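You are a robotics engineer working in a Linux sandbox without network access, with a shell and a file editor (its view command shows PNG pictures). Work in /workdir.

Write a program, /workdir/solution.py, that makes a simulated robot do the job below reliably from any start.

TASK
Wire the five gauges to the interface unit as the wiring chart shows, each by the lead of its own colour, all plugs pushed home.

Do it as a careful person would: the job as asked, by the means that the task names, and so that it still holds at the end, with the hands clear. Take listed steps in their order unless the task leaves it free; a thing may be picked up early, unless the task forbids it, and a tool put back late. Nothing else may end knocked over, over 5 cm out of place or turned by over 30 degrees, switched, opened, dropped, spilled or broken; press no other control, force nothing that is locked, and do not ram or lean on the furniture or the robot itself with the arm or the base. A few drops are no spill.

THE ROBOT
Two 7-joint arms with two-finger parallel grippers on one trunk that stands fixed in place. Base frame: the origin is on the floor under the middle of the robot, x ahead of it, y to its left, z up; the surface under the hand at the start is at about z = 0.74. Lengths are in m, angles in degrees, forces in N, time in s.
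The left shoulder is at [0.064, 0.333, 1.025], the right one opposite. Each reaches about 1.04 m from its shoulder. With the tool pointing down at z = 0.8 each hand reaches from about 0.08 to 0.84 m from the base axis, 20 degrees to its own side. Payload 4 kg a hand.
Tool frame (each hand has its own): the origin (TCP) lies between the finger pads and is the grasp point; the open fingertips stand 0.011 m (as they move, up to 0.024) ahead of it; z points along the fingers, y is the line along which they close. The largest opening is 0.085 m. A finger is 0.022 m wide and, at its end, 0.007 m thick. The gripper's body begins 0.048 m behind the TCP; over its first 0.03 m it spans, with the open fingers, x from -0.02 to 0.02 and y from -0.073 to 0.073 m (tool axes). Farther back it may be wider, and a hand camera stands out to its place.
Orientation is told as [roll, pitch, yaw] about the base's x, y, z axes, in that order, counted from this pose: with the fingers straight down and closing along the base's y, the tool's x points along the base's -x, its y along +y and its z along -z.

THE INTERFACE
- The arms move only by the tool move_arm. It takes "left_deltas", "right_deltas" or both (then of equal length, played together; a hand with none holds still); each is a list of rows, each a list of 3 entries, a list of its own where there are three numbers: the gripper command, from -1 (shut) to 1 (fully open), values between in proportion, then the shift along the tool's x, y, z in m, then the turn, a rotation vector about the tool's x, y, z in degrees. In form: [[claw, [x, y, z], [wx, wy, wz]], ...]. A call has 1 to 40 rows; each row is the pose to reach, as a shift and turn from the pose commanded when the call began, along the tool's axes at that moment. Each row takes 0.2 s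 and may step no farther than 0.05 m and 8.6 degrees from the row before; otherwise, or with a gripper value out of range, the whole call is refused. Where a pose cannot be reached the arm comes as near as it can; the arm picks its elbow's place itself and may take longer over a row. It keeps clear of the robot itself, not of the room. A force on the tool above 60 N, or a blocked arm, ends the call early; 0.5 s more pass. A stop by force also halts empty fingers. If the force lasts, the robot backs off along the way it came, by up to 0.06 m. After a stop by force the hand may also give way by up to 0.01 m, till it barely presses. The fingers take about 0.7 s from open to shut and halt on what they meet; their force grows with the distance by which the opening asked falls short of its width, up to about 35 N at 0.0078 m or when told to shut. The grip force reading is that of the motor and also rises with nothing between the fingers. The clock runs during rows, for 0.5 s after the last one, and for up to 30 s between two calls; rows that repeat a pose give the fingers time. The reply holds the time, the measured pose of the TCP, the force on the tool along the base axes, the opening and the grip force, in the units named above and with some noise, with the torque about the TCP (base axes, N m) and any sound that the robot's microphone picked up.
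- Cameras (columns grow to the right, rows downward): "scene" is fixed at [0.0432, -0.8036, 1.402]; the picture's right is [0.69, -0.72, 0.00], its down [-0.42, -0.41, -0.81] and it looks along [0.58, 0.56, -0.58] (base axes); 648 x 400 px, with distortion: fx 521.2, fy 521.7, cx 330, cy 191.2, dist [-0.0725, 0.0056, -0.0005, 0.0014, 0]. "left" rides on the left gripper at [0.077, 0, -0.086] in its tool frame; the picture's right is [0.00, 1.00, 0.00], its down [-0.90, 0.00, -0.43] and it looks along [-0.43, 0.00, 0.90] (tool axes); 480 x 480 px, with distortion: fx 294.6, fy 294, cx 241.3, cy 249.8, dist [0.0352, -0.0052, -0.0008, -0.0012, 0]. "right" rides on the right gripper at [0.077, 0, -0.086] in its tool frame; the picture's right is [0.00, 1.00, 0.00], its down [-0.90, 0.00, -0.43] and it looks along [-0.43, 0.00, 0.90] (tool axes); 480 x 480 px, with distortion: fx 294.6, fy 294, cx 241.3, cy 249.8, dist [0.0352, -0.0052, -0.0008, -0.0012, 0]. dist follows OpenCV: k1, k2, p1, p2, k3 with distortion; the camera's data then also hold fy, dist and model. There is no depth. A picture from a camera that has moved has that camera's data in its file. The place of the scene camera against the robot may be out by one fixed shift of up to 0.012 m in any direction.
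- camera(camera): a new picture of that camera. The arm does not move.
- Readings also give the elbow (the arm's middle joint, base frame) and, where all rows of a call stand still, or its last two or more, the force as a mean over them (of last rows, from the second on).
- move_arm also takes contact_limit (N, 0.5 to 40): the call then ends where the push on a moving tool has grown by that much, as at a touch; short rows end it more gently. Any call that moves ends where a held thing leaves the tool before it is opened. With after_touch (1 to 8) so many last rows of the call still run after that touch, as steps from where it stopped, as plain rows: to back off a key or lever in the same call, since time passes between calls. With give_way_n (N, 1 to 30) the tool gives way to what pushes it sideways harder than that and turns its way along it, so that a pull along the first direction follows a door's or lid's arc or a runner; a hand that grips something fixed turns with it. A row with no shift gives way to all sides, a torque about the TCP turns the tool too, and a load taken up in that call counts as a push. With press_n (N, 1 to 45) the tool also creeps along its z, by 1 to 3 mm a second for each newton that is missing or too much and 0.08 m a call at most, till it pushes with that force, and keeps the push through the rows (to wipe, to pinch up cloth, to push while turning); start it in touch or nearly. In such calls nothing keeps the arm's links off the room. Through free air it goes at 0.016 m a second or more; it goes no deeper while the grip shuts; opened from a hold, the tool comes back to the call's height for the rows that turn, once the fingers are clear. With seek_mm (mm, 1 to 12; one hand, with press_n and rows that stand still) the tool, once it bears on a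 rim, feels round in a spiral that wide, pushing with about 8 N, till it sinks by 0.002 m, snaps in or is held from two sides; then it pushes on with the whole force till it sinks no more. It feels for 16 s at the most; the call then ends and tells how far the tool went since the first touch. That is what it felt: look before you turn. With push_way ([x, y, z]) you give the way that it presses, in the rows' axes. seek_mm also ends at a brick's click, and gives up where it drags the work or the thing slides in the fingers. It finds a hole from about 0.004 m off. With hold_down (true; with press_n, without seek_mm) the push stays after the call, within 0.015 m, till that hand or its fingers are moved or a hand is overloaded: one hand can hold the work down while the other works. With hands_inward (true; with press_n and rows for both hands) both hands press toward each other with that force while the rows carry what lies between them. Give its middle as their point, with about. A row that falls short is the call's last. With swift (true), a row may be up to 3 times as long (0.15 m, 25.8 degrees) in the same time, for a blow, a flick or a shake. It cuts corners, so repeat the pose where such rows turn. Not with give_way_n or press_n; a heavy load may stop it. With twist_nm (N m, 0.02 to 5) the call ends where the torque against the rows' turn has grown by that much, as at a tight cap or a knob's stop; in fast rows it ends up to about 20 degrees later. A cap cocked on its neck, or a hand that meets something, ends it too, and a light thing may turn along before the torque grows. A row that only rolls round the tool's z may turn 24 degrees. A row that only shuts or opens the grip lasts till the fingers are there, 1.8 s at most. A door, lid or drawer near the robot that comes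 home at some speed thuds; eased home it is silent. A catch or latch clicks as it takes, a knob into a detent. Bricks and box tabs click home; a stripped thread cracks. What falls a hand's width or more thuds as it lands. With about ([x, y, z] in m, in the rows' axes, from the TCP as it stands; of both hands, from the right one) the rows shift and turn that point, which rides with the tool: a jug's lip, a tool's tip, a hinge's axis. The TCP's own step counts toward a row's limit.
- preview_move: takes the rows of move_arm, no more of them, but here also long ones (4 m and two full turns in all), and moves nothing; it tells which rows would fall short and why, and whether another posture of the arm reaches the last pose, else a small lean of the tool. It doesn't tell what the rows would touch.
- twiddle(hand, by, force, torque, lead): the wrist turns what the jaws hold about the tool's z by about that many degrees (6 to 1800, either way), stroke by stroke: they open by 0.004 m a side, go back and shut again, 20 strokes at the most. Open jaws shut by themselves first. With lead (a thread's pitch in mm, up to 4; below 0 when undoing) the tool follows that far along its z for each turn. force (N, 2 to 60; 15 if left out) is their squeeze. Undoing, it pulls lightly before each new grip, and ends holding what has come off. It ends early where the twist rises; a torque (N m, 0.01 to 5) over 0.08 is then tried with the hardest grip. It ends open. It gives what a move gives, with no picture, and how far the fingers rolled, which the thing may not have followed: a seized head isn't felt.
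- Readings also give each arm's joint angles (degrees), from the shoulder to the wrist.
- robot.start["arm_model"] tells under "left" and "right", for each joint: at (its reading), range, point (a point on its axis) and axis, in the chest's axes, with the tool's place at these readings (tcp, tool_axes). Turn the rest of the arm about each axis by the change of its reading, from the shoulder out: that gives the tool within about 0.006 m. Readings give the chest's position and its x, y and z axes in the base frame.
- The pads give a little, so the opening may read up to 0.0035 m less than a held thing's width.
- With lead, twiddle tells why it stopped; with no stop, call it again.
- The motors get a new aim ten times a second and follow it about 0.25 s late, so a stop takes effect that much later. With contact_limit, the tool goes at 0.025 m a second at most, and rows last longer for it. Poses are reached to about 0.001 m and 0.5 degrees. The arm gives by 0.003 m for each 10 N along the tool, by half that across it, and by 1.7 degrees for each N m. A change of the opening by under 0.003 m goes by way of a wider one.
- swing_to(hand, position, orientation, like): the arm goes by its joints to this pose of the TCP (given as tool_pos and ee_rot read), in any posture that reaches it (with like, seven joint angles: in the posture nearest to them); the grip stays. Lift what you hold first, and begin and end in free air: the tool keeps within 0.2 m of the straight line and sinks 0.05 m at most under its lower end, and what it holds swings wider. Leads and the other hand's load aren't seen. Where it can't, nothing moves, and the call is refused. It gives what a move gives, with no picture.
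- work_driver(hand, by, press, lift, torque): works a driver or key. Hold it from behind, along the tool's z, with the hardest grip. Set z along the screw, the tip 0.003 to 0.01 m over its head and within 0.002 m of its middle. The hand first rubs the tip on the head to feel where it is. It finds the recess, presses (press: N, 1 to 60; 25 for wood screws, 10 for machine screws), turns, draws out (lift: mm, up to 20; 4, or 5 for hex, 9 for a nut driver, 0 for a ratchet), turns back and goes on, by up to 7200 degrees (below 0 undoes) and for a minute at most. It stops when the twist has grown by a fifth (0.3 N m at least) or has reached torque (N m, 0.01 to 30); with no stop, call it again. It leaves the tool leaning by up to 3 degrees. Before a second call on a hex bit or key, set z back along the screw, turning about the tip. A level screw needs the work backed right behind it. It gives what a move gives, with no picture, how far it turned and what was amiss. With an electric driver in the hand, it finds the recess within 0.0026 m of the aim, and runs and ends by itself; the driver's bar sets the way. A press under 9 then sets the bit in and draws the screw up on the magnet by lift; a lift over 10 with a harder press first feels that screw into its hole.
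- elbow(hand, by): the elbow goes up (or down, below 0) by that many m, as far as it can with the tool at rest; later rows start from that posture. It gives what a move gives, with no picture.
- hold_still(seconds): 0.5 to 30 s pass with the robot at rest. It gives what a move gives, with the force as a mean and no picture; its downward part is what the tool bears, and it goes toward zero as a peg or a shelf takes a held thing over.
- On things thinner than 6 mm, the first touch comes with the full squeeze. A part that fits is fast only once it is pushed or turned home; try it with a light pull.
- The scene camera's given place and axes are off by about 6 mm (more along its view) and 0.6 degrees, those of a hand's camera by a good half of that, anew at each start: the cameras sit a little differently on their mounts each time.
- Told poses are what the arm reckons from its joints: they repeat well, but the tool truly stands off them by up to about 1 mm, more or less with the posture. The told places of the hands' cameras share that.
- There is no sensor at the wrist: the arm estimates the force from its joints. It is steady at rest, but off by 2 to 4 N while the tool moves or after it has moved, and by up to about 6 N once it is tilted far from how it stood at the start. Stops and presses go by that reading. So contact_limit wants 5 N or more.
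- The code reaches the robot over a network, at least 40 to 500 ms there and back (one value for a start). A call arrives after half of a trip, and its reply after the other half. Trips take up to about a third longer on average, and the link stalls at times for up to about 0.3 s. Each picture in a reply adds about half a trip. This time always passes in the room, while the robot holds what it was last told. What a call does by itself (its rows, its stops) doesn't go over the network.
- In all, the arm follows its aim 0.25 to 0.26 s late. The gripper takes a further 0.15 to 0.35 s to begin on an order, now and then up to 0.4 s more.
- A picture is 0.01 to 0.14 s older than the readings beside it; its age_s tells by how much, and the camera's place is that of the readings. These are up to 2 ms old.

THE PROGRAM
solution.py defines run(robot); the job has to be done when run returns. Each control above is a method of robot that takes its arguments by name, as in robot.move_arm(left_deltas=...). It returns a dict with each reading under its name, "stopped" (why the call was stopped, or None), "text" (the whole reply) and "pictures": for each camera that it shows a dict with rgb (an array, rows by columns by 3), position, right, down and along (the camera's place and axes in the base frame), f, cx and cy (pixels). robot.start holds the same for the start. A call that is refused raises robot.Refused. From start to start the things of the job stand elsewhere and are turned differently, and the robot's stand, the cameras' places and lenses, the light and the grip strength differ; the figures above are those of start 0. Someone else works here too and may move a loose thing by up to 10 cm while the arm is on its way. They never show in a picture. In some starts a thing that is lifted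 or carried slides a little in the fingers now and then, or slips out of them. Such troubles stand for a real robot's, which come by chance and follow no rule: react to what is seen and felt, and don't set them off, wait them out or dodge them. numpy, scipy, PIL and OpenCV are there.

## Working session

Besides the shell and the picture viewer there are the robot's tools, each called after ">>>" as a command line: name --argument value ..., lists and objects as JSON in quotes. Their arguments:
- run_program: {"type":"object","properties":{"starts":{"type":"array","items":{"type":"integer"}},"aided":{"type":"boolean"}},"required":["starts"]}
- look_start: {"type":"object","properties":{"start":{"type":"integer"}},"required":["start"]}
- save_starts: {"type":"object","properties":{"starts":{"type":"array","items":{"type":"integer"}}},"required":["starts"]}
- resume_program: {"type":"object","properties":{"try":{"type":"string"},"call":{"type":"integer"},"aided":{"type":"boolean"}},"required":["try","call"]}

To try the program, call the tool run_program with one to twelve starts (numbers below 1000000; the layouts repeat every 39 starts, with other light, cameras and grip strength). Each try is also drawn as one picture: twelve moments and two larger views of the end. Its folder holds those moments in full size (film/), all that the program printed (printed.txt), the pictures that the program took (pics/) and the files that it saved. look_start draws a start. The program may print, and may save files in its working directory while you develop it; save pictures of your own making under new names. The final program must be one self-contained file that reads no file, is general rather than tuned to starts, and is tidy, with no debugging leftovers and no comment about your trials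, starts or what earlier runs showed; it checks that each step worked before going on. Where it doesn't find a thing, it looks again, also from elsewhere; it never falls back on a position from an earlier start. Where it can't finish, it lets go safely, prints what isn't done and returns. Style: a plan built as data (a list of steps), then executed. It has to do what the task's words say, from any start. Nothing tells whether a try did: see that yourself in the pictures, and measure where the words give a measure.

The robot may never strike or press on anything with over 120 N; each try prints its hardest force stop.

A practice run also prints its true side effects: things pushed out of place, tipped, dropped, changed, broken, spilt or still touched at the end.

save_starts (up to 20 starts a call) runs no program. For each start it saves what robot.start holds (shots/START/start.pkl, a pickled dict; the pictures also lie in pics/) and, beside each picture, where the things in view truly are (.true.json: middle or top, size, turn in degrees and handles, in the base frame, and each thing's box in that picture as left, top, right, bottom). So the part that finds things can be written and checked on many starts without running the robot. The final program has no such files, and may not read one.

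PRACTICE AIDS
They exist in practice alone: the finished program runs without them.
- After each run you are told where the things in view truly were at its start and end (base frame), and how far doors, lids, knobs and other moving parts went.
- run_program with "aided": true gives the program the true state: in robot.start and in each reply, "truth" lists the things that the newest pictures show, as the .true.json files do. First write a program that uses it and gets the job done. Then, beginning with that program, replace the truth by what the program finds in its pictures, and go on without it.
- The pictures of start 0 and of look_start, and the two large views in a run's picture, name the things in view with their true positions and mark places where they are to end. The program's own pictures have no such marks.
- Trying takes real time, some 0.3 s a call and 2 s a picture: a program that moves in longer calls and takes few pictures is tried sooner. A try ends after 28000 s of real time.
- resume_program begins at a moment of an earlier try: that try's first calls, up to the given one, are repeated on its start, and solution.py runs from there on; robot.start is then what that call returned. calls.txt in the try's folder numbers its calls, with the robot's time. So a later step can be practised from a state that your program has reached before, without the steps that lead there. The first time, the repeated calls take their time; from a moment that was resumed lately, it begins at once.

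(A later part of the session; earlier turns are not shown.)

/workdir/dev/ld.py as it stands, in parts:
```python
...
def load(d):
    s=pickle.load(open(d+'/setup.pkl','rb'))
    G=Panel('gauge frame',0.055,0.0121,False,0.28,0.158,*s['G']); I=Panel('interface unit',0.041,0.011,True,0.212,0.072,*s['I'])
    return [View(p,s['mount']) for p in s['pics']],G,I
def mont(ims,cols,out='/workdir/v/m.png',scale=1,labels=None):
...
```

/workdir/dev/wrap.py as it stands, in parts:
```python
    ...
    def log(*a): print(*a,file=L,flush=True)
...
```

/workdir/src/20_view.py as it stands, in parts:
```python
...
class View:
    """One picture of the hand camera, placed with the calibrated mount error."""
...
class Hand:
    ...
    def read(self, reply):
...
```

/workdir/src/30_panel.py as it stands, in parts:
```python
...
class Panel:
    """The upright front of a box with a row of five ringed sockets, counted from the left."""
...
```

>>> run_program --starts '[0,3,8]' --aided true

```text
start 0: the program ran to its end; ended at 199 s after 132 calls; force stops 0; side effects: none; picture: runs/009_start0/film.png
truly, at the start (base frame, m): yellow lead middle [0.468, -0.072, 0.743]; yellow plug middle [0.61, -0.059, 0.747], turned -96.0 degrees; yellow plug middle [0.602, -0.107, 0.747], turned -96.0 degrees; red lead middle [0.485, -0.115, 0.743]; red plug middle [0.615, -0.164, 0.747], turned -121.0 degrees; red plug middle [0.593, -0.209, 0.747], turned -120.0 degrees; white lead middle [0.482, -0.243, 0.743]; white plug middle [0.622, -0.259, 0.747], turned -107.0 degrees; white plug middle [0.607, -0.309, 0.747], turned -107.0 degrees; green lead middle [0.528, -0.339, 0.743]; green plug middle [0.668, -0.358, 0.747], turned -108.0 degrees; green plug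 middle [0.651, -0.408, 0.747], turned -108.0 degrees; blue lead middle [0.523, -0.541, 0.743]; blue plug middle [0.658, -0.503, 0.747], turned -85.0 degrees; blue plug middle [0.663, -0.555, 0.747], turned -85.0 degrees
truly, at the end (base frame, m): yellow lead middle [0.468, -0.072, 0.743]; yellow plug middle [0.61, -0.059, 0.747], turned -96.0 degrees; yellow plug middle [0.602, -0.107, 0.747], turned -96.0 degrees; red lead middle [0.485, -0.115, 0.743]; red plug middle [0.615, -0.164, 0.747], turned -121.0 degrees; red plug middle [0.592, -0.209, 0.747], turned -120.0 degrees; white lead middle [0.566, -0.361, 0.754]; white plug middle [0.7, -0.281, 0.774], turned -92.0 degrees; white plug middle [0.7, -0.448, 0.774], turned -90.0 degrees; green lead middle [0.592, -0.16, 0.753]; green plug middle [0.7, -0.117, 0.774], turned -90.0 degrees; green plug middle [0.699, -0.231, 0.747], turned -143.0 degrees; blue lead middle [0.523, -0.541, 0.743]; blue plug middle [0.658, -0.503, 0.747], turned -85.0 degrees; blue plug middle [0.663, -0.555, 0.747], turned -85.0 degrees; gauge frame middle [0.756, -0.172, 0.819], turned -90.0 degrees
 len(poses), 40))
               ~~~~~~~~~^^^^^^^^^^^^^^^^^^^^^^^^^^^^
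  File "solution.py", line 173, in play
    self.read(self.robot.move_arm(**{self.side + "_deltas": rows}, **options))
              ~~~~~~~~~~~~~~~~~~~^^^^^^^^^^^^^^^^^^^^^^^^^^^^^^^^^^^^^^^^^^^^
  File "solution.py", line 798, in call
    r=fn(**k); st['n']+=1; who=caller()
           ~~~~~~~~~~~~^^
Refused: row 1 steps farther than a row can; nothing moved

t 199.0 pics 47 done 4

start 3: the program ran to its end; ended at 474 s after 285 calls; force stops 0; side effects: none; picture: runs/009_start3/film.png
truly, at the start (base frame, m): yellow lead middle [0.365, -0.122, 0.742]; yellow plug middle [0.505, -0.139, 0.747], turned -107.0 degrees; yellow plug middle [0.491, -0.176, 0.747], turned -97.0 degrees; red lead middle [0.436, -0.176, 0.746]; red plug middle [0.578, -0.166, 0.747], turned -96.0 degrees; red plug middle [0.569, -0.219, 0.747], turned -98.0 degrees; white lead middle [0.456, -0.212, 0.743]; white plug middle [0.586, -0.267, 0.747], turned -123.0 degrees; white plug middle [0.557, -0.311, 0.747], turned -124.0 degrees; green lead middle [0.447, -0.416, 0.743]; green plug middle [0.587, -0.398, 0.747], turned -93.0 degrees; green plug middle [0.584, -0.45, 0.747], turned -93.0 degrees; blue lead middle [0.51, -0.649, 0.743]; blue plug middle [0.624, -0.566, 0.747], turned -65.0 degrees; blue plug middle [0.646, -0.613, 0.747], turned -65.0 degrees; white lamp module middle [0.629, 0.085, 0.75], turned 90.0 degrees
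truly, at the end (base frame, m): yellow lead middle [0.524, -0.35, 0.76]; yellow plug middle [0.642, -0.221, 0.774], turned -89.0 degrees; yellow plug middle [0.64, -0.511, 0.774], turned -90.0 degrees; red lead middle [0.526, -0.267, 0.763]; red plug middle [0.554, -0.108, 0.75], turned -132.0 degrees; red plug middle [0.64, -0.387, 0.773], turned -92.0 degrees; white lead middle [0.51, -0.335, 0.753]; white plug middle [0.642, -0.276, 0.774], turned -89.0 degrees; white plug middle [0.64, -0.429, 0.774], turned -91.0 degrees; green lead middle [0.543, -0.245, 0.758]; green plug middle [0.64, -0.112, 0.774], turned -87.0 degrees; green plug middle [0.64, -0.347, 0.774], turned -90.0 degrees; blue lead middle [0.552, -0.313, 0.761]; blue plug middle [0.641, -0.166, 0.774], turned -89.0 degrees; blue plug middle [0.64, -0.469, 0.774], turned -91.0 degrees; gauge frame middle [0.697, -0.165, 0.819], turned -89.0 degrees
red plug into socket 1 of the gauge frame the pin missed the hole
t 473.1 pics 100 done 10

start 8: the program ran to its end; ended at 379 s after 263 calls; force stops 0; side effects: none; picture: runs/009_start8/film.png
truly, at the start (base frame, m): yellow lead middle [0.319, -0.021, 0.742]; yellow plug middle [0.45, -0.074, 0.747], turned -122.0 degrees; yellow plug middle [0.422, -0.117, 0.747], turned -122.0 degrees; red lead middle [0.42, -0.237, 0.744]; red plug middle [0.529, -0.151, 0.747], turned -60.0 degrees; red plug middle [0.556, -0.196, 0.747], turned -63.0 degrees; white lead middle [0.402, -0.307, 0.743]; white plug middle [0.54, -0.276, 0.747], turned -83.0 degrees; white plug middle [0.541, -0.327, 0.747], turned -88.0 degrees; green lead middle [0.398, -0.41, 0.743]; green plug middle [0.532, -0.367, 0.747], turned -82.0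 degrees; green plug middle [0.538, -0.417, 0.747], turned -87.0 degrees; blue lead middle [0.375, -0.462, 0.744]; blue plug middle [0.513, -0.471, 0.747], turned -98.0 degrees; blue plug middle [0.505, -0.523, 0.747], turned -106.0 degrees; white lamp module middle [0.579, 0.085, 0.75], turned 90.0 degrees
truly, at the end (base frame, m): yellow lead middle [0.512, -0.382, 0.765]; yellow plug middle [0.591, -0.23, 0.774], turned -91.0 degrees; yellow plug middle [0.594, -0.526, 0.774], turned -86.0 degrees; red lead middle [0.485, -0.241, 0.754]; red plug middle [0.595, -0.066, 0.774], turned -91.0 degrees; red plug middle [0.587, -0.403, 0.774], turned -87.0 degrees; white lead middle [0.457, -0.374, 0.752]; white plug middle [0.59, -0.285, 0.774], turned -91.0 degrees; white plug middle [0.59, -0.444, 0.774], turned -87.0 degrees; green lead middle [0.487, -0.266, 0.757]; green plug middle [0.593, -0.12, 0.774], turned -91.0 degrees; green plug middle [0.582, -0.362, 0.773], turned -85.0 degrees; blue lead middle [0.478, -0.331, 0.756]; blue plug middle [0.592, -0.175, 0.774], turned -91.0 degrees; blue plug middle [0.592, -0.485, 0.773], turned -87.0 degrees; gauge frame middle [0.648, -0.177, 0.819], turned -91.0 degrees
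t 379.2 pics 93 done 10
```

View /workdir/runs/009_start8/film.png

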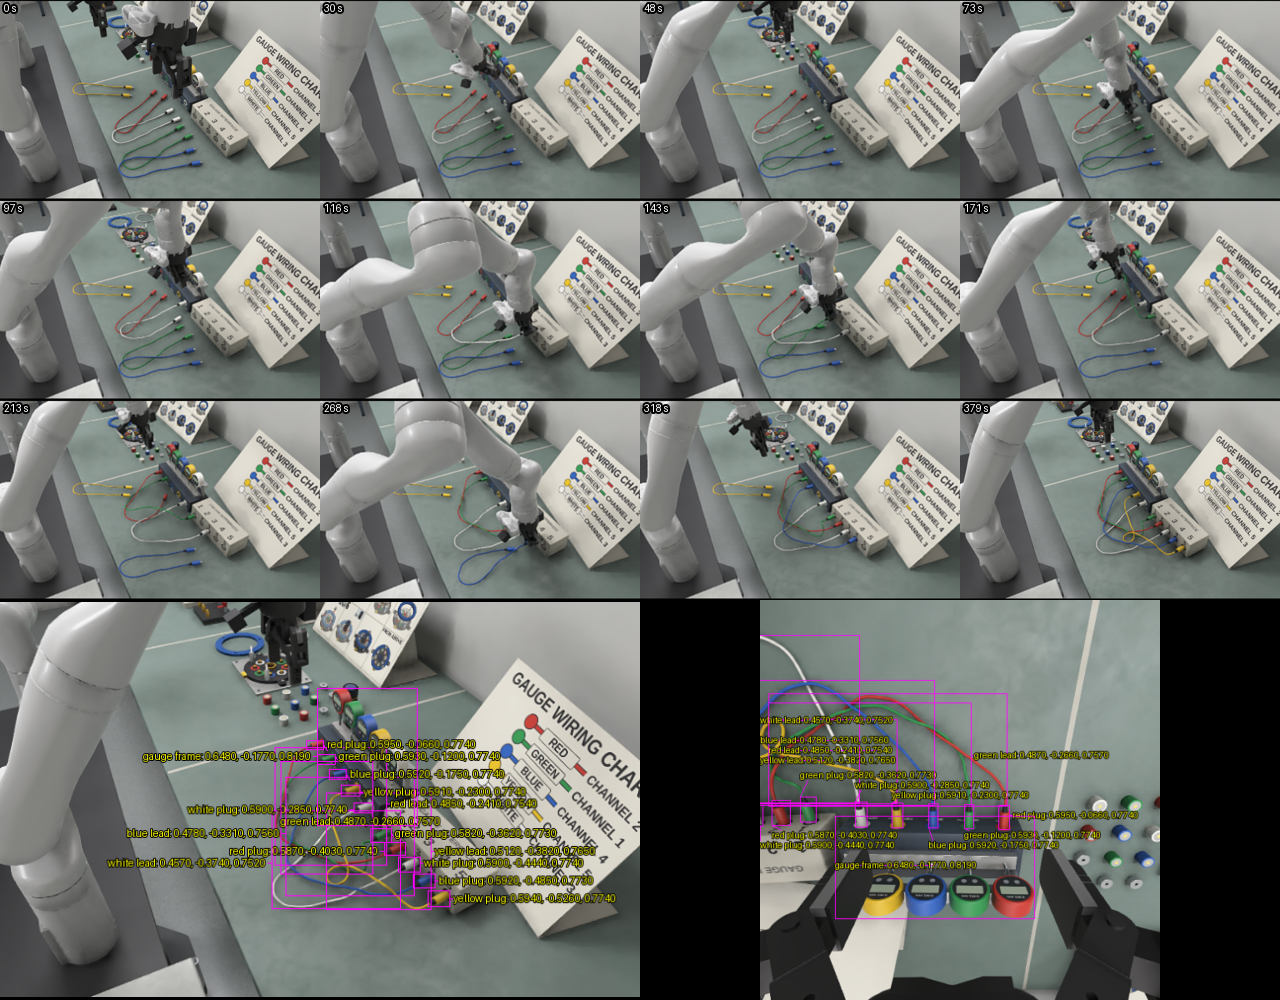

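```bash
cd /workdir && grep -v "locate_boxes\|survey" runs/009_start8/log.txt | cut -c1-190 | sed -n 4,105p
```

```text
#4 sight_fingers t=19.4 [0.5201, -0.3501, 1.0198] [0.0, -50.1, 0.1] F [1.1, -0.1, 0.5] o 0.0  
#5 PIC 0 sight_fingers
  > finger_sighting 234.59859329850707
  > calibrate (0.06, array([ 0.0018, -0.0009, -0.0005,  0.0028,  0.007 ,  0.0001]), [(array([ 0.6074, -0.1747,  0.7727]), -1.2), (array([ 0.6056, -0.4423,  0.7721]), 3.3)], 0.74)
  > calibrate (0.05, array([ 0.0017, -0.002 , -0.0012, -0.0005,  0.0079, -0.0019]), [(array([ 0.6069, -0.1747,  0.7729]), -1.1), (array([ 0.6056, -0.4423,  0.7725]), 3.5)], 0.74)
  > calibrate (0.17, array([ 0.0017, -0.0005, -0.0014, -0.0002,  0.0076,  0.0001]), [(array([ 0.6076, -0.1748,  0.7745]), -1.2), (array([ 0.606 , -0.4422,  0.7735]), 3.4)], 0.74)
  > calibrate (0.15, array([ 0.0018, -0.0008, -0.0013, -0.0005,  0.0073, -0.0003]), [(array([ 0.6075, -0.1749,  0.7743]), -1.2), (array([ 0.6058, -0.4422,  0.7737]), 3.4)], 0.74)
  > calibrate (0.25, array([ 0.0019, -0.0006, -0.0018,  0.0003,  0.0065,  0.0008]), [(array([ 0.6074, -0.1749,  0.7743]), -1.2), (array([ 0.605 , -0.4427,  0.7741]), 3.3)], 0.74)
  > calibrate (0.21, array([ 0.0019, -0.0011, -0.0016, -0.0001,  0.0067,  0.0001]), [(array([ 0.6073, -0.1749,  0.7738]), -1.2), (array([ 0.605 , -0.4428,  0.7736]), 3.3)], 0.74)
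#20 make_plan t=41.4 [0.5893, -0.4502, 1.0168] [0.1, -54.7, 0.2] F [0.9, 0.1, 0.0] o 0.0852  
#21 PIC 8 make_plan
  > read_chart {'red': 1, 'green': 0, 'blue': 3, 'yellow': 4, 'white': 2}
#26 feel_bench t=50.8 [0.5081, -0.1178, 0.7895] [0.1, -14.8, -0.1] F [0.3, 0.3, 0.2] o 0.0141  
#27 feel_bench t=54.3 [0.5085, -0.1171, 0.7667] [0.2, -14.8, -0.2] F [-1.1, 0.2, 1.4] o 0.0141 stopped in row 14 (right hand): the force on the tool changed by as much as was asked; the comm
#28 feel_bench t=55.5 [0.509, -0.1172, 0.7667] [0.2, -14.9, -0.2] F [-0.9, -0.3, 4.1] o 0.0141  
#29 feel_bench t=56.6 [0.5083, -0.1179, 0.8252] [0.2, -14.9, -0.2] F [1.2, 0.0, -0.1] o 0.0141  
  > calibrate (0.21, array([ 0.0019, -0.0014, -0.0014,  0.0001,  0.0067,  0.0001]), [(array([ 0.6073, -0.1749,  0.7734]), -1.2), (array([ 0.6049, -0.4428,  0.7733]), 3.3)], 0.7393)
  > choose (white plug into socket 5 of the gauge frame, white[ 0.5436 -0.2748  0.7463] y6.0 p0.0 s1.00)
#34 pick_up t=65.3 [0.5356, -0.2765, 0.9368] [0.0, -14.8, 6.2] F [-0.9, -0.5, 0.5] o 0.024  
#35 sight_plug t=66.7 [0.5353, -0.2764, 0.8522] [-0.3, -15.1, 6.2] F [0.7, -0.5, 0.4] o 0.024  
#36 PIC 13 sight_plug
      TRUE white plug [0.54, -0.276, 0.747] 7.0 90 in hand [ 22.9   0.4 102.8]
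  > fit_plug white[ 0.5416 -0.2753  0.7463] y7.7 p0.0 s0.57
#37 pick_up t=69.1 [0.5339, -0.2762, 0.7891] [-0.2, -14.9, 7.9] F [-1.0, -1.1, 0.0] o 0.024  
#38 PIC 14 pick_up
      TRUE white plug [0.54, -0.276, 0.747] 7.0 90 in hand [ 5.  -0.5 42.2]
  > fit_plug white[ 0.5411 -0.2757  0.7463] y7.5 p0.0 s0.54
#39 pick_up t=71.7 [0.5341, -0.2768, 0.7671] [-0.2, -14.9, 7.4] F [-1.0, -0.5, 0.5] o 0.024  
#40 pick_up t=73.0 [0.5341, -0.2769, 0.7672] [-0.2, -14.9, 7.4] F [-0.5, 0.1, 0.9] o 0.0141  
#41 PIC 15 sight_held
      TRUE white plug [0.54, -0.276, 0.747] 7.0 90 in hand [-0.6  0.2 21.1]
  > fit_plug white[ 0.541  -0.2759  0.7461] y7.3 p0.3 s0.46
  > sight_held (array([-1.7,  0.2, 22.1]), 14.5)
  > pick_up None
#42 plug_in t=76.3 [0.562, -0.284, 0.8166] [0.1, -14.7, -1.3] F [0.1, 0.1, 1.0] o 0.0141  
#43 PIC 16 sight_held
      TRUE white plug [0.568, -0.284, 0.796] -2.0 90 in hand [-0.6  0.1 21.4]
  > fit_plug white[ 0.5696 -0.2841  0.7953] y-1.3 p0.5 s0.52
  > sight_held (array([-2.1,  0.3, 22.2]), 14.2)
  > check_panel (array([ 0.0002, -0.0002]), 0.22819748520851135)
#44 plug_in t=78.6 [0.5718, -0.2847, 0.7941] [-0.4, -14.4, -1.2] F [-1.2, -0.5, 0.6] o 0.0141  
#45 PIC 17 sight_held
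      TRUE white plug [0.578, -0.285, 0.774] -2.0 90 in hand [-1. -0. 21.]
  > fit_plug white[ 0.5791 -0.2847  0.7732] y-1.3 p0.2 s0.52
  > sight_held (array([-2.1,  0.3, 22.2]), 14.2)
#46 plug_in t=80.8 [0.5783, -0.2848, 0.7943] [-0.1, -14.0, -1.3] F [-6.2, -1.4, 2.4] o 0.0141  
#47 plug_in t=83.1 [0.5845, -0.285, 0.7947] [-0.2, -13.4, -1.2] F [-18.3, -1.3, 6.6] o 0.0141  heard: snap snap
#48 plug_in t=84.6 [0.5841, -0.2851, 0.7943] [0.1, -14.4, -1.3] F [3.9, -0.7, -2.9] o 0.0141  
#49 plug_in t=86.2 [0.5842, -0.2851, 0.7943] [0.0, -14.3, -1.3] F [-0.5, -1.2, 0.4] o 0.024  
#50 plug_in t=87.3 [0.5736, -0.2844, 0.8252] [0.0, -14.4, -1.3] F [0.5, -0.3, 0.6] o 0.024  
#51 PIC 18 plug_in
      TRUE white plug [0.59, -0.285, 0.774] -1.0 90 in hand [-3.2 -0.2 53.7]
  > plug_in None
#52 withdraw t=88.8 [0.5434, -0.2853, 0.9395] [0.0, -14.5, -1.3] F [-0.7, -0.9, -0.5] o 0.024  
  > choose (white plug into socket 3 of the interface unit, white[ 0.5516 -0.3248  0.7463] y12.0 p0.0 s1.00)
#57 pick_up t=96.6 [0.5438, -0.3259, 0.9372] [0.2, -15.0, 12.0] F [-0.3, 0.1, 0.7] o 0.024  
#58 sight_plug t=98.1 [0.5443, -0.3267, 0.8523] [0.2, -15.0, 12.0] F [0.6, 0.2, 0.0] o 0.024  
#59 PIC 21 sight_plug
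      TRUE white plug [0.547, -0.327, 0.747] 11.0 90 in hand [ 24.8  -1.2 102.4]
  > fit_plug white[ 0.5489 -0.3269  0.7463] y11.7 p0.0 s0.57
#60 pick_up t=99.8 [0.5412, -0.3285, 0.789] [0.2, -15.0, 11.9] F [-0.2, 1.1, 0.7] o 0.024  
#61 PIC 22 pick_up
      TRUE white plug [0.547, -0.327, 0.747] 11.0 90 in hand [ 5.1  0.1 42.1]
  > fit_plug white[ 0.5484 -0.3272  0.7463] y11.6 p0.0 s0.54
#62 pick_up t=102.3 [0.5407, -0.3288, 0.7672] [0.2, -15.0, 11.5] F [-0.1, -0.5, 0.4] o 0.024  
#63 pick_up t=103.6 [0.5406, -0.3288, 0.7672] [0.2, -15.0, 11.5] F [-0.1, -0.5, 0.3] o 0.0141  
#64 PIC 23 sight_held
      TRUE white plug [0.547, -0.327, 0.747] 11.0 90 in hand [-1.2  0.4 21.2]
  > fit_plug white[ 0.5488 -0.3275  0.7461] y11.5 p0.3 s0.45
  > sight_held (array([-2.8,  0.2, 22.4]), 14.6)
  > pick_up None
#65 plug_in t=107.5 [0.5608, -0.4458, 0.8167] [0.0, -14.6, 3.5] F [0.1, 0.6, 0.1] o 0.0141  
#66 PIC 24 sight_held
      TRUE white plug [0.567, -0.445, 0.797] 3.0 90 in hand [-1.1  0.4 20.6]
  > fit_plug white[ 0.5694 -0.4454  0.7953] y3.4 p0.3 s0.49
  > sight_held (array([-2.9,  0.2, 22.4]), 14.3)
  > check_panel (array([ 0.0005, -0.0005]), 0.5370126366615295)
#67 plug_in t=109.8 [0.5709, -0.4449, 0.7945] [0.1, -14.4, 3.4] F [0.4, -0.4, -0.6] o 0.0141  
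#68 PIC 25 sight_held
      TRUE white plug [0.577, -0.444, 0.774] 3.0 90 in hand [-0.9  0.5 21.4]
  > fit_plug white[ 0.5794 -0.4444  0.7732] y3.4 p0.2 s0.51
  > sight_held (array([-3.1,  0.2, 22.5]), 14.2)
#69 plug_in t=111.9 [0.5771, -0.445, 0.7945] [0.0, -14.1, 3.4] F [-5.5, -0.5, 2.2] o 0.0141  
#70 plug_in t=114.1 [0.5837, -0.4443, 0.7943] [0.0, -13.5, 3.3] F [-15.3, 0.2, 5.8] o 0.0141  heard: snap snap
#71 plug_in t=115.6 [0.5832, -0.4443, 0.7939] [0.0, -14.6, 3.4] F [3.4, -0.5, -1.7] o 0.0141  
#72 plug_in t=117.3 [0.5832, -0.4443, 0.7939] [0.0, -14.6, 3.4] F [-0.3, -0.3, 0.0] o 0.0237  
#73 plug_in t=118.3 [0.5726, -0.4453, 0.8244] [0.1, -14.4, 3.3] F [0.4, 0.0, -0.1] o 0.0237  
#74 PIC 26 plug_in
      TRUE white plug [0.59, -0.444, 0.774] 4.0 91 in hand [-4.4  0.2 53.2]
  > plug_in None
#75 withdraw t=119.9 [0.5423, -0.4453, 0.9395] [0.0, -14.4, 3.3] F [1.1, -0.3, 0.4] o 0.0237  
  > choose (green plug into socket 1 of the interface unit, green[ 0.5416 -0.4168  0.7463] y0.0 p0.0 s1.00)
#80 pick_up t=128.3 [0.5337, -0.4169, 0.9369] [0.1, -14.8, -0.2] F [0.5, -0.7, 1.3] o 0.0243  
#81 sight_plug t=129.7 [0.5333, -0.4161, 0.8521] [-0.1, -14.8, -0.2] F [-0.2, 0.4, 1.7] o 0.0243  
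#82 PIC 29 sight_plug
      TRUE green plug [0.538, -0.417, 0.747] 3.0 90 in hand [ 22.3  -0.7 102.8]
  > fit_plug green[ 0.5399 -0.4174  0.7463] y2.2 p0.0 s0.39
#83 pick_up t=131.5 [0.5318, -0.4178, 0.7887] [-0.3, -14.9, 2.6] F [-0.6, -0.4, 1.2] o 0.0243  
#84 PIC 30 pick_up
      TRUE green plug [0.538, -0.417, 0.747] 3.0 90 in hand [ 4.7  0.7 41.9]
  > fit_plug green[ 0.5396 -0.4174  0.7463] y2.4 p0.0 s0.38
#85 pick_up t=134.1 [0.5314, -0.4179, 0.7673] [-0.2, -14.9, 2.5] F [0.3, 0.4, 2.1] o 0.0243  
```

```bash
cd /workdir && cat > dev/pushes.py <<'EOF'
import sys,re
for d in sys.argv[1:]:
    L=open(d+'/log.txt').read().split('\n'); print(d)
    blocks='\n'.join(L).split('> choose')[1:]
    for b in blocks:
        l=b.split('\n')
        if 'None' in l[0]: continue
        held=[re.sub(r'\s+',' ',x.split('in hand')[1])+x.split('in hand')[0].split()[-1] for i,x in enumerate(l) if 'TRUE' in x and 'sight_held' in l[i-1]]
        est=[re.sub(r'[\s,]+',' ',x.split('array(')[1]).replace(')','') for x in l if '> sight_held' in x]
        P=[re.search(r't=\S+ \[(\S+),.*F \[(\S+), (\S+), (\S+)\] o (\S+)(.*)',x) for x in l if re.match(r'#\d+ plug_in',x)]
        print(l[0].split(',')[0][2:].replace('plug into socket','').replace('of the',''),held,est)
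        print('     ',' | '.join('%s F%s %s%s'%(m[1],m[2],m[5] if not .0138<float(m[5])<.0143 else '',m[6].strip()[:12]) for m in P[1:5]))
EOF
python3 dev/pushes.py runs/009_start*; tail -42 runs/009_start0/log.txt | head -14 | cut -c1-200
```

```text
runs/009_start0
white  5  gauge frame [' [-1.5 0.4 22.3]90', ' [-1.3 0.8 22.5]90', ' [-1.4 0.7 22.9]89'] ['[-2.2 -0.1 22.1] 14.9', '[-2.6 -0.1 22.2] 13.8', '[-2.3 -0.2 22.2] 14.5']
      0.6781 F0.9  | 0.6863 F-4.4  | 0.6938 F-12.9 heard: snap  | 0.6934 F4.2 
white  3  interface unit [' [-1. 0.7 22.3]90', ' [-1.2 1.1 22. ]90', ' [-1.8 1.3 22.3]90'] ['[-1.7 -0.1 22.1] 15.0', '[-1.8 -0.1 22.1] 15.0', '[-2.1 0. 22.2] 13.9']
      0.6785 F-0.7  | 0.6859 F-4.3  | 0.6932 F-14.9 heard: snap  | 0.6929 F3.2 
green  1  interface unit [' [-0.9 0.1 21.7]90', ' [18.5 9. 67.3]90', ' [22.7 8.7 43.6]90'] ['[-1.8 0.2 21.6] 14.8', '[-1.9 -0.2 21.6] 14.8', '[-2.5 -0.2 21.8] 13.0']
      0.6788 F-0.6  | 0.6864 F-3.8  | 0.694 F-12.8 heard: snap  | 0.6937 F4.0 
green  2  gauge frame [' [-1.8 0.6 22.3]90', ' [-2. 0.7 21.9]82', ' [-2.5 0.4 22.5]89'] ['[-3.3 0.1 22.3] 14.9', '[-3.8 0.1 22.4] 21.5', '[-3.8 0. 22.4] 21.5']
      0.6754 F-0.4  | 0.6831 F-4.0  | 0.6903 F-14.2 heard: snap  | 0.6902 F5.0 
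red  1  gauge frame [] []
      
runs/009_start3
white  5  gauge frame [' [-1.8 0.4 20.4]90', ' [-2.6 0.9 20. ]90', ' [-3. 0.5 20.1]90'] ['[-3. -0.1 22. ] 14.6', '[-3.1 0.1 22. ] 14.2', '[-3. 0.1 22. ] 14.2']
      0.6211 F-0.9  | 0.6279 F-8.1  | 0.6347 F-16.1 heard: snap  | 0.6343 F3.6 
white  3  interface unit [' [-2.1 0.1 20.3]90', ' [-2.4 0.5 20.3]90', ' [-3.1 0.1 20.3]89'] ['[-2.5 0.2 21.8] 14.5', '[-2.7 0.1 21.8] 13.8', '[-2.7 0.1 21.8] 13.8']
      0.6191 F-0.1  | 0.6267 F-4.2  | 0.6338 F-14.2 heard: snap  | 0.6334 F2.8 
green  1  interface unit [' [-2.7 -0.2 20.9]90', ' [-2.2 0.3 20.1]90', ' [-2.8 0.6 20.9]90'] ['[-2.9 0.2 22.3] 15.3', '[-3.3 0.2 22.4] 14.6', '[-3.1 0.2 22.4] 14.6']
      0.619 F-2.6  | 0.6259 F-6.6  | 0.633 F-15.3 heard: snap  | 0.6326 F2.1 
green  2  gauge frame [' [-2.1 0.2 20.9]90', ' [-1.7 -0.3 20.4]90', ' [-2.2 -0. 20.3]89'] ['[-2.9 0.1 22.5] 15.2', '[-3.4 0.1 22.6] 14.1', '[-3.4 0.1 22.6] 14.1']
      0.6189 F-1.6  | 0.6261 F-6.9  | 0.6335 F-15.1 heard: snap  | 0.6333 F1.6 
red  1  gauge frame [' [-2.9 0.7 21.9]100', ' [-2.6 0.6 21.4]89', ' [-3.1 0.1 21.9]78'] ['[-5.6 0. 26.1] 3.9', '[-8. 0.1 26.3] -6.8', '[-5.9 0.1 26.5] 3.9']
      0.6224 F-1.9  | 0.6269 F-13.0  | 0.6148 F1.3 
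red  1  gauge frame [' [11. -0.4 10.9]61', ' [11.6 0. 10.7]78', ' [11.4 0.5 11.8]88'] ['[ 0.8 0.2 21.2] 32.3', '[ 7. -0.2 17.3] 43.0', '[ 7.2 -0.2 17.1] 43.0']
      0.6203 F-1.8 0.0137 | 0.6293 F-4.7 0.0137 | 0.6295 F-28.4 0.0137 | 0.6264 F-1.3 0.0137
red  2  interface unit [' [-3.3 -0. 21. ]90', ' [-2.6 0.2 21.2]78', ' [-3.2 0.5 21.5]89'] ['[-0.2 -0.3 21.5] 2.9', '[-3.1 0.2 21.6] 14.3', '[-3.1 0.2 21.6] 14.6']
      0.6186 F0.9  | 0.6255 F-4.7  | 0.6323 F-15.8 heard: snap  | 0.632 F5.8 
blue  4  interface unit [' [-3.3 -0. 21. ]90', ' [-3. 0. 21.]91', ' [-3. 0.1 21.1]90'] ['[-3.2 0.1 22.3] 15.2', '[-3.2 0.1 22.3] 14.4', '[-3.1 0.1 22.2] 14.4']
      0.6189 F-0.9  | 0.6255 F-5.2  | 0.6328 F-14.8 heard: snap  | 0.6324 F2.0 
blue  3  gauge frame [' [-2.2 -0.1 20.8]91', ' [-1.7 0.1 20.1]91', ' [-1.9 0.6 20. ]90'] ['[-2.6 0.1 22.2] 14.6', '[-2.8 0. 22.3] 13.5', '[-2.9 0. 22.3] 13.2']
      0.6194 F-0.5  | 0.6275 F-5.4  | 0.6347 F-14.1 heard: snap  | 0.6343 F3.2 
yellow  4  gauge frame [' [-2.2 0.4 20.6]90', ' [-2.8 0.3 20.5]90', ' [-2. 0.2 20.5]89'] ['[-3.2 0.2 22.2] 14.5', '[-3.3 0.1 22.2] 13.5', '[-3.2 0.1 22.2] 13.8']
      0.6202 F0.2  | 0.6276 F-5.2  | 0.6346 F-14.3 heard: snap  | 0.6343 F3.0 
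yellow  5  interface unit [' [-2. -0. 21.2]90', ' [-2.3 0. 20.7]90', ' [-2.4 0.1 21.2]90'] ['[-2.6 0.2 22.7] 15.5', '[-2.8 0.2 22.7] 14.7', '[-2.7 0.2 22.7] 14.7']
      0.6193 F-1.0  | 0.6261 F-4.7 0.0137 | 0.633 F-15.9 0.0137heard: snap  | 0.6327 F2.0 0.0137
runs/009_start8
white  5  gauge frame [' [-0.6 0.2 21.1]90', ' [-0.6 0.1 21.4]90', ' [-1. -0. 21.]90'] ['[-1.7 0.2 22.1] 14.5', '[-2.1 0.3 22.2] 14.2', '[-2.1 0.3 22.2] 14.2']
      0.5718 F-1.2  | 0.5783 F-6.2  | 0.5845 F-18.3 heard: snap  | 0.5841 F3.9 
white  3  interface unit [' [-1.2 0.4 21.2]90', ' [-1.1 0.4 20.6]90', ' [-0.9 0.5 21.4]90'] ['[-2.8 0.2 22.4] 14.6', '[-2.9 0.2 22.4] 14.3', '[-3.1 0.2 22.5] 14.2']
      0.5709 F0.4  | 0.5771 F-5.5  | 0.5837 F-15.3 heard: snap  | 0.5832 F3.4 
green  1  interface unit [' [-1. -0.1 21.6]90', ' [37.2 -1.3 62.1]90', ' [-1.8 -0. 21.1]88'] ['[-2.8 0.1 22.8] 15.3', '[-3.8 0. 23.1] 12.7', '[-3.3 0. 22.9] 13.8']
      0.5657 F-0.3  | 0.5723 F-6.6  | 0.5794 F-13.9 heard: snap  | 0.579 F4.4 
green  2  gauge frame [' [-1.4 -0. 21.5]90', ' [-1.4 -0.6 21.5]91', ' [-1.6 0. 21.5]90'] ['[-2.6 0.1 22.5] 16.4', '[-3.4 0.5 22.8] 15.0', '[-3.3 0.4 22.8] 15.3']
      0.573 F-0.1  | 0.5798 F-5.3  | 0.5868 F-14.2 heard: snap  | 0.5864 F3.3 
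red  1  gauge frame [' [-2. 0.3 21.1]90', ' [-1.3 -0.2 20.7]91', ' [-1.9 -0.2 21.6]90'] ['[-2.8 0.3 22. ] 15.5', '[-3.3 0.3 22.2] 14.0', '[-3.3 0.3 22.2] 14.0']
      0.5749 F0.5  | 0.5815 F-4.5  | 0.5885 F-13.7 heard: snap  | 0.5882 F4.0 
red  2  interface unit [' [-2.2 0.6 21.2]89', ' [-1.8 -0.1 21.2]91', ' [-1.4 0.7 20.9]89'] ['[-3.3 -0.1 22.2] 17.0', '[-3.6 0.1 22.3] 15.2', '[-3.6 0. 22.3] 14.8']
      0.5673 F0.0  | 0.5735 F-4.4  | 0.5804 F-14.9 heard: snap  | 0.58 F3.2 
blue  4  interface unit [' [-0.6 0.1 20.9]90', ' [-0.9 -0.1 21.3]91', ' [-1.2 0.9 21.5]90'] ['[-2.5 0.2 22.2] 15.5', '[-2.7 0.2 22.2] 14.8', '[-3.1 0. 22.3] 14.0']
      0.5734 F-0.4  | 0.5796 F-5.3  | 0.5861 F-16.0 heard: snap  | 0.5856 F3.7 
blue  3  gauge frame [' [-0.8 -0.8 21.2]90', ' [-1.6 -0.5 21. ]91', ' [-1.5 -0.7 20.9]90'] ['[-2.9 0.1 22.4] 15.5', '[-3.3 0.2 22.5] 14.7', '[-3.2 0.2 22.5] 15.1']
      0.5722 F0.2  | 0.5789 F-5.4  | 0.586 F-15.3 heard: snap  | 0.5856 F3.8 
yellow  4  gauge frame [' [-2.4 -0.6 21.3]90', ' [-1.9 -0.4 21.1]91', ' [-2. -0.2 21.3]90'] ['[-2.4 0.2 22. ] 16.3', '[-2.9 0.3 22.2] 15.2', '[-2.8 0.3 22.1] 15.2']
      0.5715 F-0.2 0.0135 | 0.5783 F-5.3 0.0135 | 0.5845 F-17.2 0.0135heard: snap  | 0.5841 F3.4 0.0135
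yellow  5  interface unit [' [-3.1 0.4 21.5]90', ' [-2.4 0.3 21. ]90', ' [-2.5 0.2 21.1]90'] ['[-3.8 0.2 22.4] 14.8', '[-3.9 0.1 22.5] 14.4', '[-4. 0.1 22.5] 13.7']
      0.5743 F-0.7  | 0.5808 F-6.0  | 0.5871 F-16.6 heard: snap  | 0.5866 F3.9 
  > choose (red plug into socket 1 of the gauge frame, red[ 0.6164 -0.1654  0.7474] y-30.0 p0.0 s0.93)
#126 pick_up t=194.9 [0.6073, -0.1813, 0.9438] [-0.1, -14.0, -27.7] F [0.1, 1.8, 0.6] o 0.0244  
#127 sight_plug t=195.9 [0.6067, -0.1776, 0.9282] [-0.1, -14.1, -27.7] F [0.3, 0.6, 1.1] o 0.0244  
#128 PIC 45 sight_plug
  > fit_plug red[ 0.6161 -0.1649  0.7474] y-32.1 p0.0 s0.50
#129 pick_up t=197.0 [0.6059, -0.1752, 0.9196] [-0.2, -14.1, -27.7] F [0.2, 1.8, 0.9] o 0.0244  
#130 PIC 46 pick_up
  > fit_plug red[ 0.6158 -0.165   0.7474] y-31.6 p0.0 s0.49
#131 pick_up t=199.0 [0.6045, -0.1728, 0.9036] [-0.7, -14.2, -27.2] F [0.6, 1.8, 2.3] o 0.0244  
Traceback (most recent call last):
  File "solution.py", line 833, in run
    try: _run(Proxy())
         ~~~~^^^^^^^^^
  File "solution.py", line 777, in run
```

```bash
cd /workdir && grep -n "^#12[0-9]\|^#11[5-9]" runs/009_start0/log.txt | cut -c1-200; tail -12 runs/009_start0/calls.txt | cut -c1-400; cat dev/kin.py; cat >> dev/ld.py <<'EOF'
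def pic(d,n):
    f=glob.glob('/workdir/runs/%s/p%03d_*.pkl'%(d,n))[0]; s=pickle.load(open(f,'rb'))
    s['pic']['rgb']=cv2.imdecode(s['pic']['png'],1); s['name']=f.split('/')[-1][1:-4]
    s['v']=View(s['pic'],s['mount'])
    s['G']=Panel('gauge frame',0.055,0.0121,False,0.28,0.158,*s['panels'][0]); s['I']=Panel('interface unit',0.041,0.011,True,0.212,0.072,*s['panels'][1])
    return s
EOF
cat > dev/show.py <<'EOF'
exec(open('/workdir/dev/ld.py').read())
# usage: show.py cols scale run n n n run n n ...   (n followed by c = crop at fingers)
ims=[];lab=[]
for a in sys.argv[3:]:
    if 'start' in a: d=a; continue
    s=pic(d,int(a.rstrip('c'))); im=s['v'].rgb
    if a.endswith('c'): im=cv2.resize(im[215:375,165:325],None,fx=3,fy=3,interpolation=cv2.INTER_CUBIC)
    ims.append(im[::-1,::-1]); lab.append(d.split('start')[1]+':'+s['name'])
mont(ims,int(sys.argv[1]),scale=float(sys.argv[2]),labels=lab)
EOF
grep "PIC\|choose" runs/009_start3/log.txt | sed -n 48,76p | cut -c1-100 | tr '\n' ';'; python3 dev/show.py 4 0.9 009_start3 43 44 46 47c 48c 51 53 54c 55c 57 62c 63c
```

```text
202:#115 plug_in t=178.1 [0.6831, -0.1176, 0.7945] [0.0, -21.4, -0.1] F [-4.0, 1.3, 3.3] o 0.014  
203:#116 plug_in t=180.2 [0.6903, -0.1174, 0.7942] [0.0, -20.9, -0.2] F [-14.2, 1.3, 5.7] o 0.014  heard: snap snap
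204:#117 plug_in t=181.6 [0.6902, -0.1174, 0.7935] [-0.1, -21.7, -0.1] F [5.0, 2.5, -1.0] o 0.014  
205:#118 plug_in t=183.3 [0.6902, -0.1174, 0.7935] [-0.1, -21.7, -0.2] F [-1.2, 1.7, 2.3] o 0.0244  
206:#119 plug_in t=184.3 [0.6796, -0.1172, 0.8248] [-0.1, -21.8, -0.2] F [1.1, 1.5, 1.4] o 0.0244  
207:#120 PIC 42 plug_in
210:#121 withdraw t=185.9 [0.6497, -0.1171, 0.9413] [0.0, -21.8, -0.2] F [0.1, 1.7, 0.5] o 0.0244  
211:#122 survey t=187.4 [0.5998, -0.1374, 1.0248] [0.0, 0.0, -0.2] F [1.2, 1.7, 1.1] o 0.0852  
212:#123 PIC 43 survey
213:#124 survey t=190.3 [0.5994, -0.4579, 1.0243] [0.0, 0.1, -0.2] F [-0.2, 1.4, -0.3] o 0.0852  
214:#125 PIC 44 survey
217:#126 pick_up t=194.9 [0.6073, -0.1813, 0.9438] [-0.1, -14.0, -27.7] F [0.1, 1.8, 0.6] o 0.0244  
218:#127 sight_plug t=195.9 [0.6067, -0.1776, 0.9282] [-0.1, -14.1, -27.7] F [0.3, 0.6, 1.1] o 0.0244  
219:#128 PIC 45 sight_plug
221:#129 pick_up t=197.0 [0.6059, -0.1752, 0.9196] [-0.2, -14.1, -27.7] F [0.2, 1.8, 0.9] o 0.0244  
120 184.4 s camera
121 185.9 s move_arm
122 187.4 s move_arm
123 187.6 s camera
124 190.3 s move_arm
125 190.5 s camera
126 194.9 s move_arm
127 195.9 s move_arm
128 196.0 s camera
129 197.0 s move_arm
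130 197.2 s camera
131 199.0 s move_arm
import pickle,numpy as np
from scipy.spatial.transform import Rotation as Rot
from scipy.optimize import least_squares
M=pickle.load(open('shots/0/start.pkl','rb'))['arm_model']['right']
DOWN=np.diag([-1.,1,-1])
def axes(yaw=0.0, lean=0.0, roll=0.0): return Rot.from_euler('xyz', [roll, -lean, yaw], degrees=True).as_matrix() @ DOWN
P=np.array(M['point'])+[0,0,1.0247];A=np.array(M['axis']);Q=np.array(M['at'])
def fk(q):
    R=np.eye(3);t=np.zeros(3);pts=[]
    Rs=Rot.from_rotvec(A*np.radians(q-Q)[:,None]).as_matrix()
    for i in range(7):
        pts.append(R@P[i]+t); t=t+R@(P[i]-Rs[i]@P[i]); R=R@Rs[i]
    return R@(np.array(M['tcp'])+[0,0,1.0247])+t,R@np.array(M['tool_axes']).T,pts
def swivel(pts):
    s,e,w=pts[1],pts[3],pts[5];n=(w-s)/np.linalg.norm(w-s);l=np.cross([0,0,1],n);l/=np.linalg.norm(l);u=np.cross(n,l)
    return np.degrees(np.arctan2((e-s)@l,(e-s)@u))
def ik(p,R,sw,q0):
    def f(q):
        a,b,pts=fk(q);return np.r_[(a-p)*300,Rot.from_matrix(b@R.T).as_rotvec(degrees=True),swivel(pts)-sw]
    r=least_squares(f,q0);return r.x,r.cost
if __name__=='__main__':
    print(swivel(fk(Q)[2]))
    for p in ([0.69,-0.06,0.795],[0.58,-0.06,0.795],[0.69,-0.3,0.795],[0.69,-0.62,0.795],[0.5,-0.1,0.767],[0.62,-0.1,0.767],[0.5,-0.35,0.767],[0.62,-0.6,0.767]):
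        print(p)
        for yaw in ([0] if p[2]>0.78 else [-60,-30,0,30,60]):
            s=''
            for sw in (-60,-40,-20,0,20,40,60):
                q,c=ik(np.array(p),axes(yaw,15),sw,[sw,40,sw,90,0,50,-180]); s+='  sw%3d: j5 %4d j6 %3d j7 %4d%s'%(sw,q[4],q[5],q[6]+180,'!' if c>1e-3 else '')
            print(' yaw %3d'%yaw,s)
#123 PIC 43 survey;#125 PIC 44 survey;  > choose (red plug into socket 1 of the gauge frame, red[ 0.5793 -0.1657  0.7457] y-12.0 p0.0 s0.9;#128 PIC 45 sight_plug;#130 PIC 46 pick_up;#133 PIC 47 sight_held;#135 PIC 48 sight_held;#137 PIC 49 sight_held;#145 PIC 50 survey;#147 PIC 51 survey;  > choose (red plug into socket 1 of the gauge frame, red[ 0.5953 -0.0477  0.7457] y30.0 p0.0 s0.71;#150 PIC 52 sight_plug;#152 PIC 53 pick_up;#155 PIC 54 sight_held;#157 PIC 55 sight_held;#159 PIC 56 sight_held;#165 PIC 57 plug_in;#168 PIC 58 survey;#170 PIC 59 survey;  > choose (red plug into socket 2 of the interface unit, red[ 0.5693 -0.2217  0.7457] y-6.0 p0.0 s1;#173 PIC 60 sight_plug;#175 PIC 61 pick_up;#178 PIC 62 sight_held;#180 PIC 63 sight_held;#182 PIC 64 sight_held;#188 PIC 65 plug_in;#191 PIC 66 survey;#193 PIC 67 survey;  > choose (blue plug into socket 4 of the interface unit, blue[ 0.6473 -0.6137  0.7457] y18.0 p0.0 ;
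```

View /workdir/v/m.png

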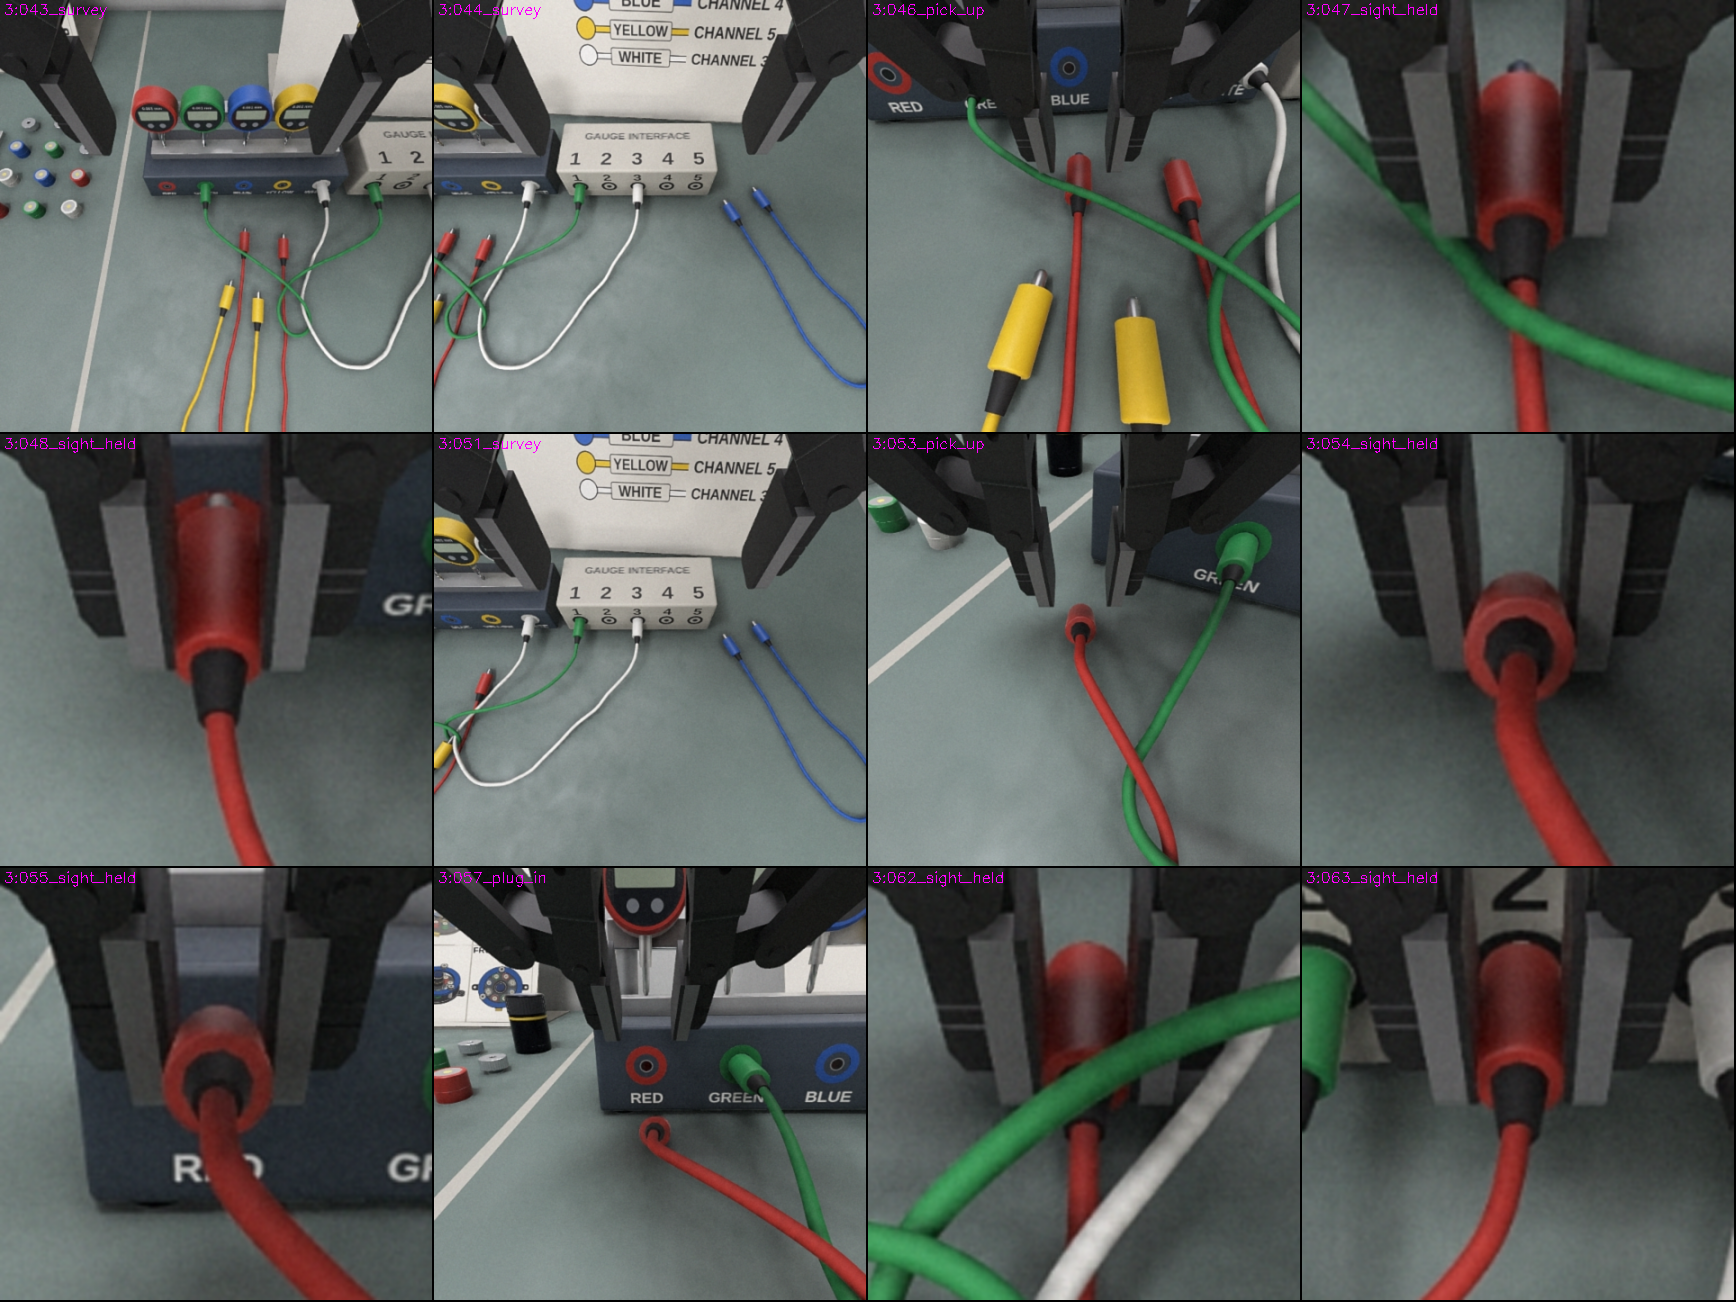

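```bash
cd /workdir && cat src/[1-5]*.py > solution.py && cat >> solution.py <<'EOF'
def run(robot):
    r=robot.hold_still(seconds=0.5); print(r['text'])
    print(robot.preview_move(right_deltas=[[1,[0.02,0,0.08],[0,0,0]]])['text'])
    r=robot.move_arm(right_deltas=[[-0.4,[0.01,0,0.04],[0,0,0]]]); print([l for l in r['text'].split('\n') if not l.startswith(('left','chest'))], r.keys())
EOF
grep -h "TRUE green" runs/009_start0/log.txt | tail -8; python3 dev/show.py 4 0.9 009_start0 27 28 34 35 36 37 40 43 009_start8 34 35 36 37 40 43 44 92
```

```text
      TRUE green plug [0.672, -0.358, 0.747] -26.0 90 in hand [31.   8.6 72.5]
      TRUE green plug [0.7, -0.366, 0.774] 0.0 91 in hand [-3.1  0.7 53.8]
      TRUE green plug [0.672, -0.358, 0.747] -26.0 90 in hand [ 23.4   0.8 104. ]
      TRUE green plug [0.672, -0.359, 0.747] -27.0 90 in hand [ 4.6  0.2 43.9]
      TRUE green plug [0.672, -0.359, 0.747] -28.0 90 in hand [-1.8  0.6 22.3]
      TRUE green plug [0.676, -0.117, 0.797] 0.0 82 in hand [-2.   0.7 21.9]
      TRUE green plug [0.686, -0.118, 0.774] 0.0 89 in hand [-2.5  0.4 22.5]
      TRUE green plug [0.7, -0.117, 0.774] 0.0 90 in hand [-0.1  0.4 54.7]
```

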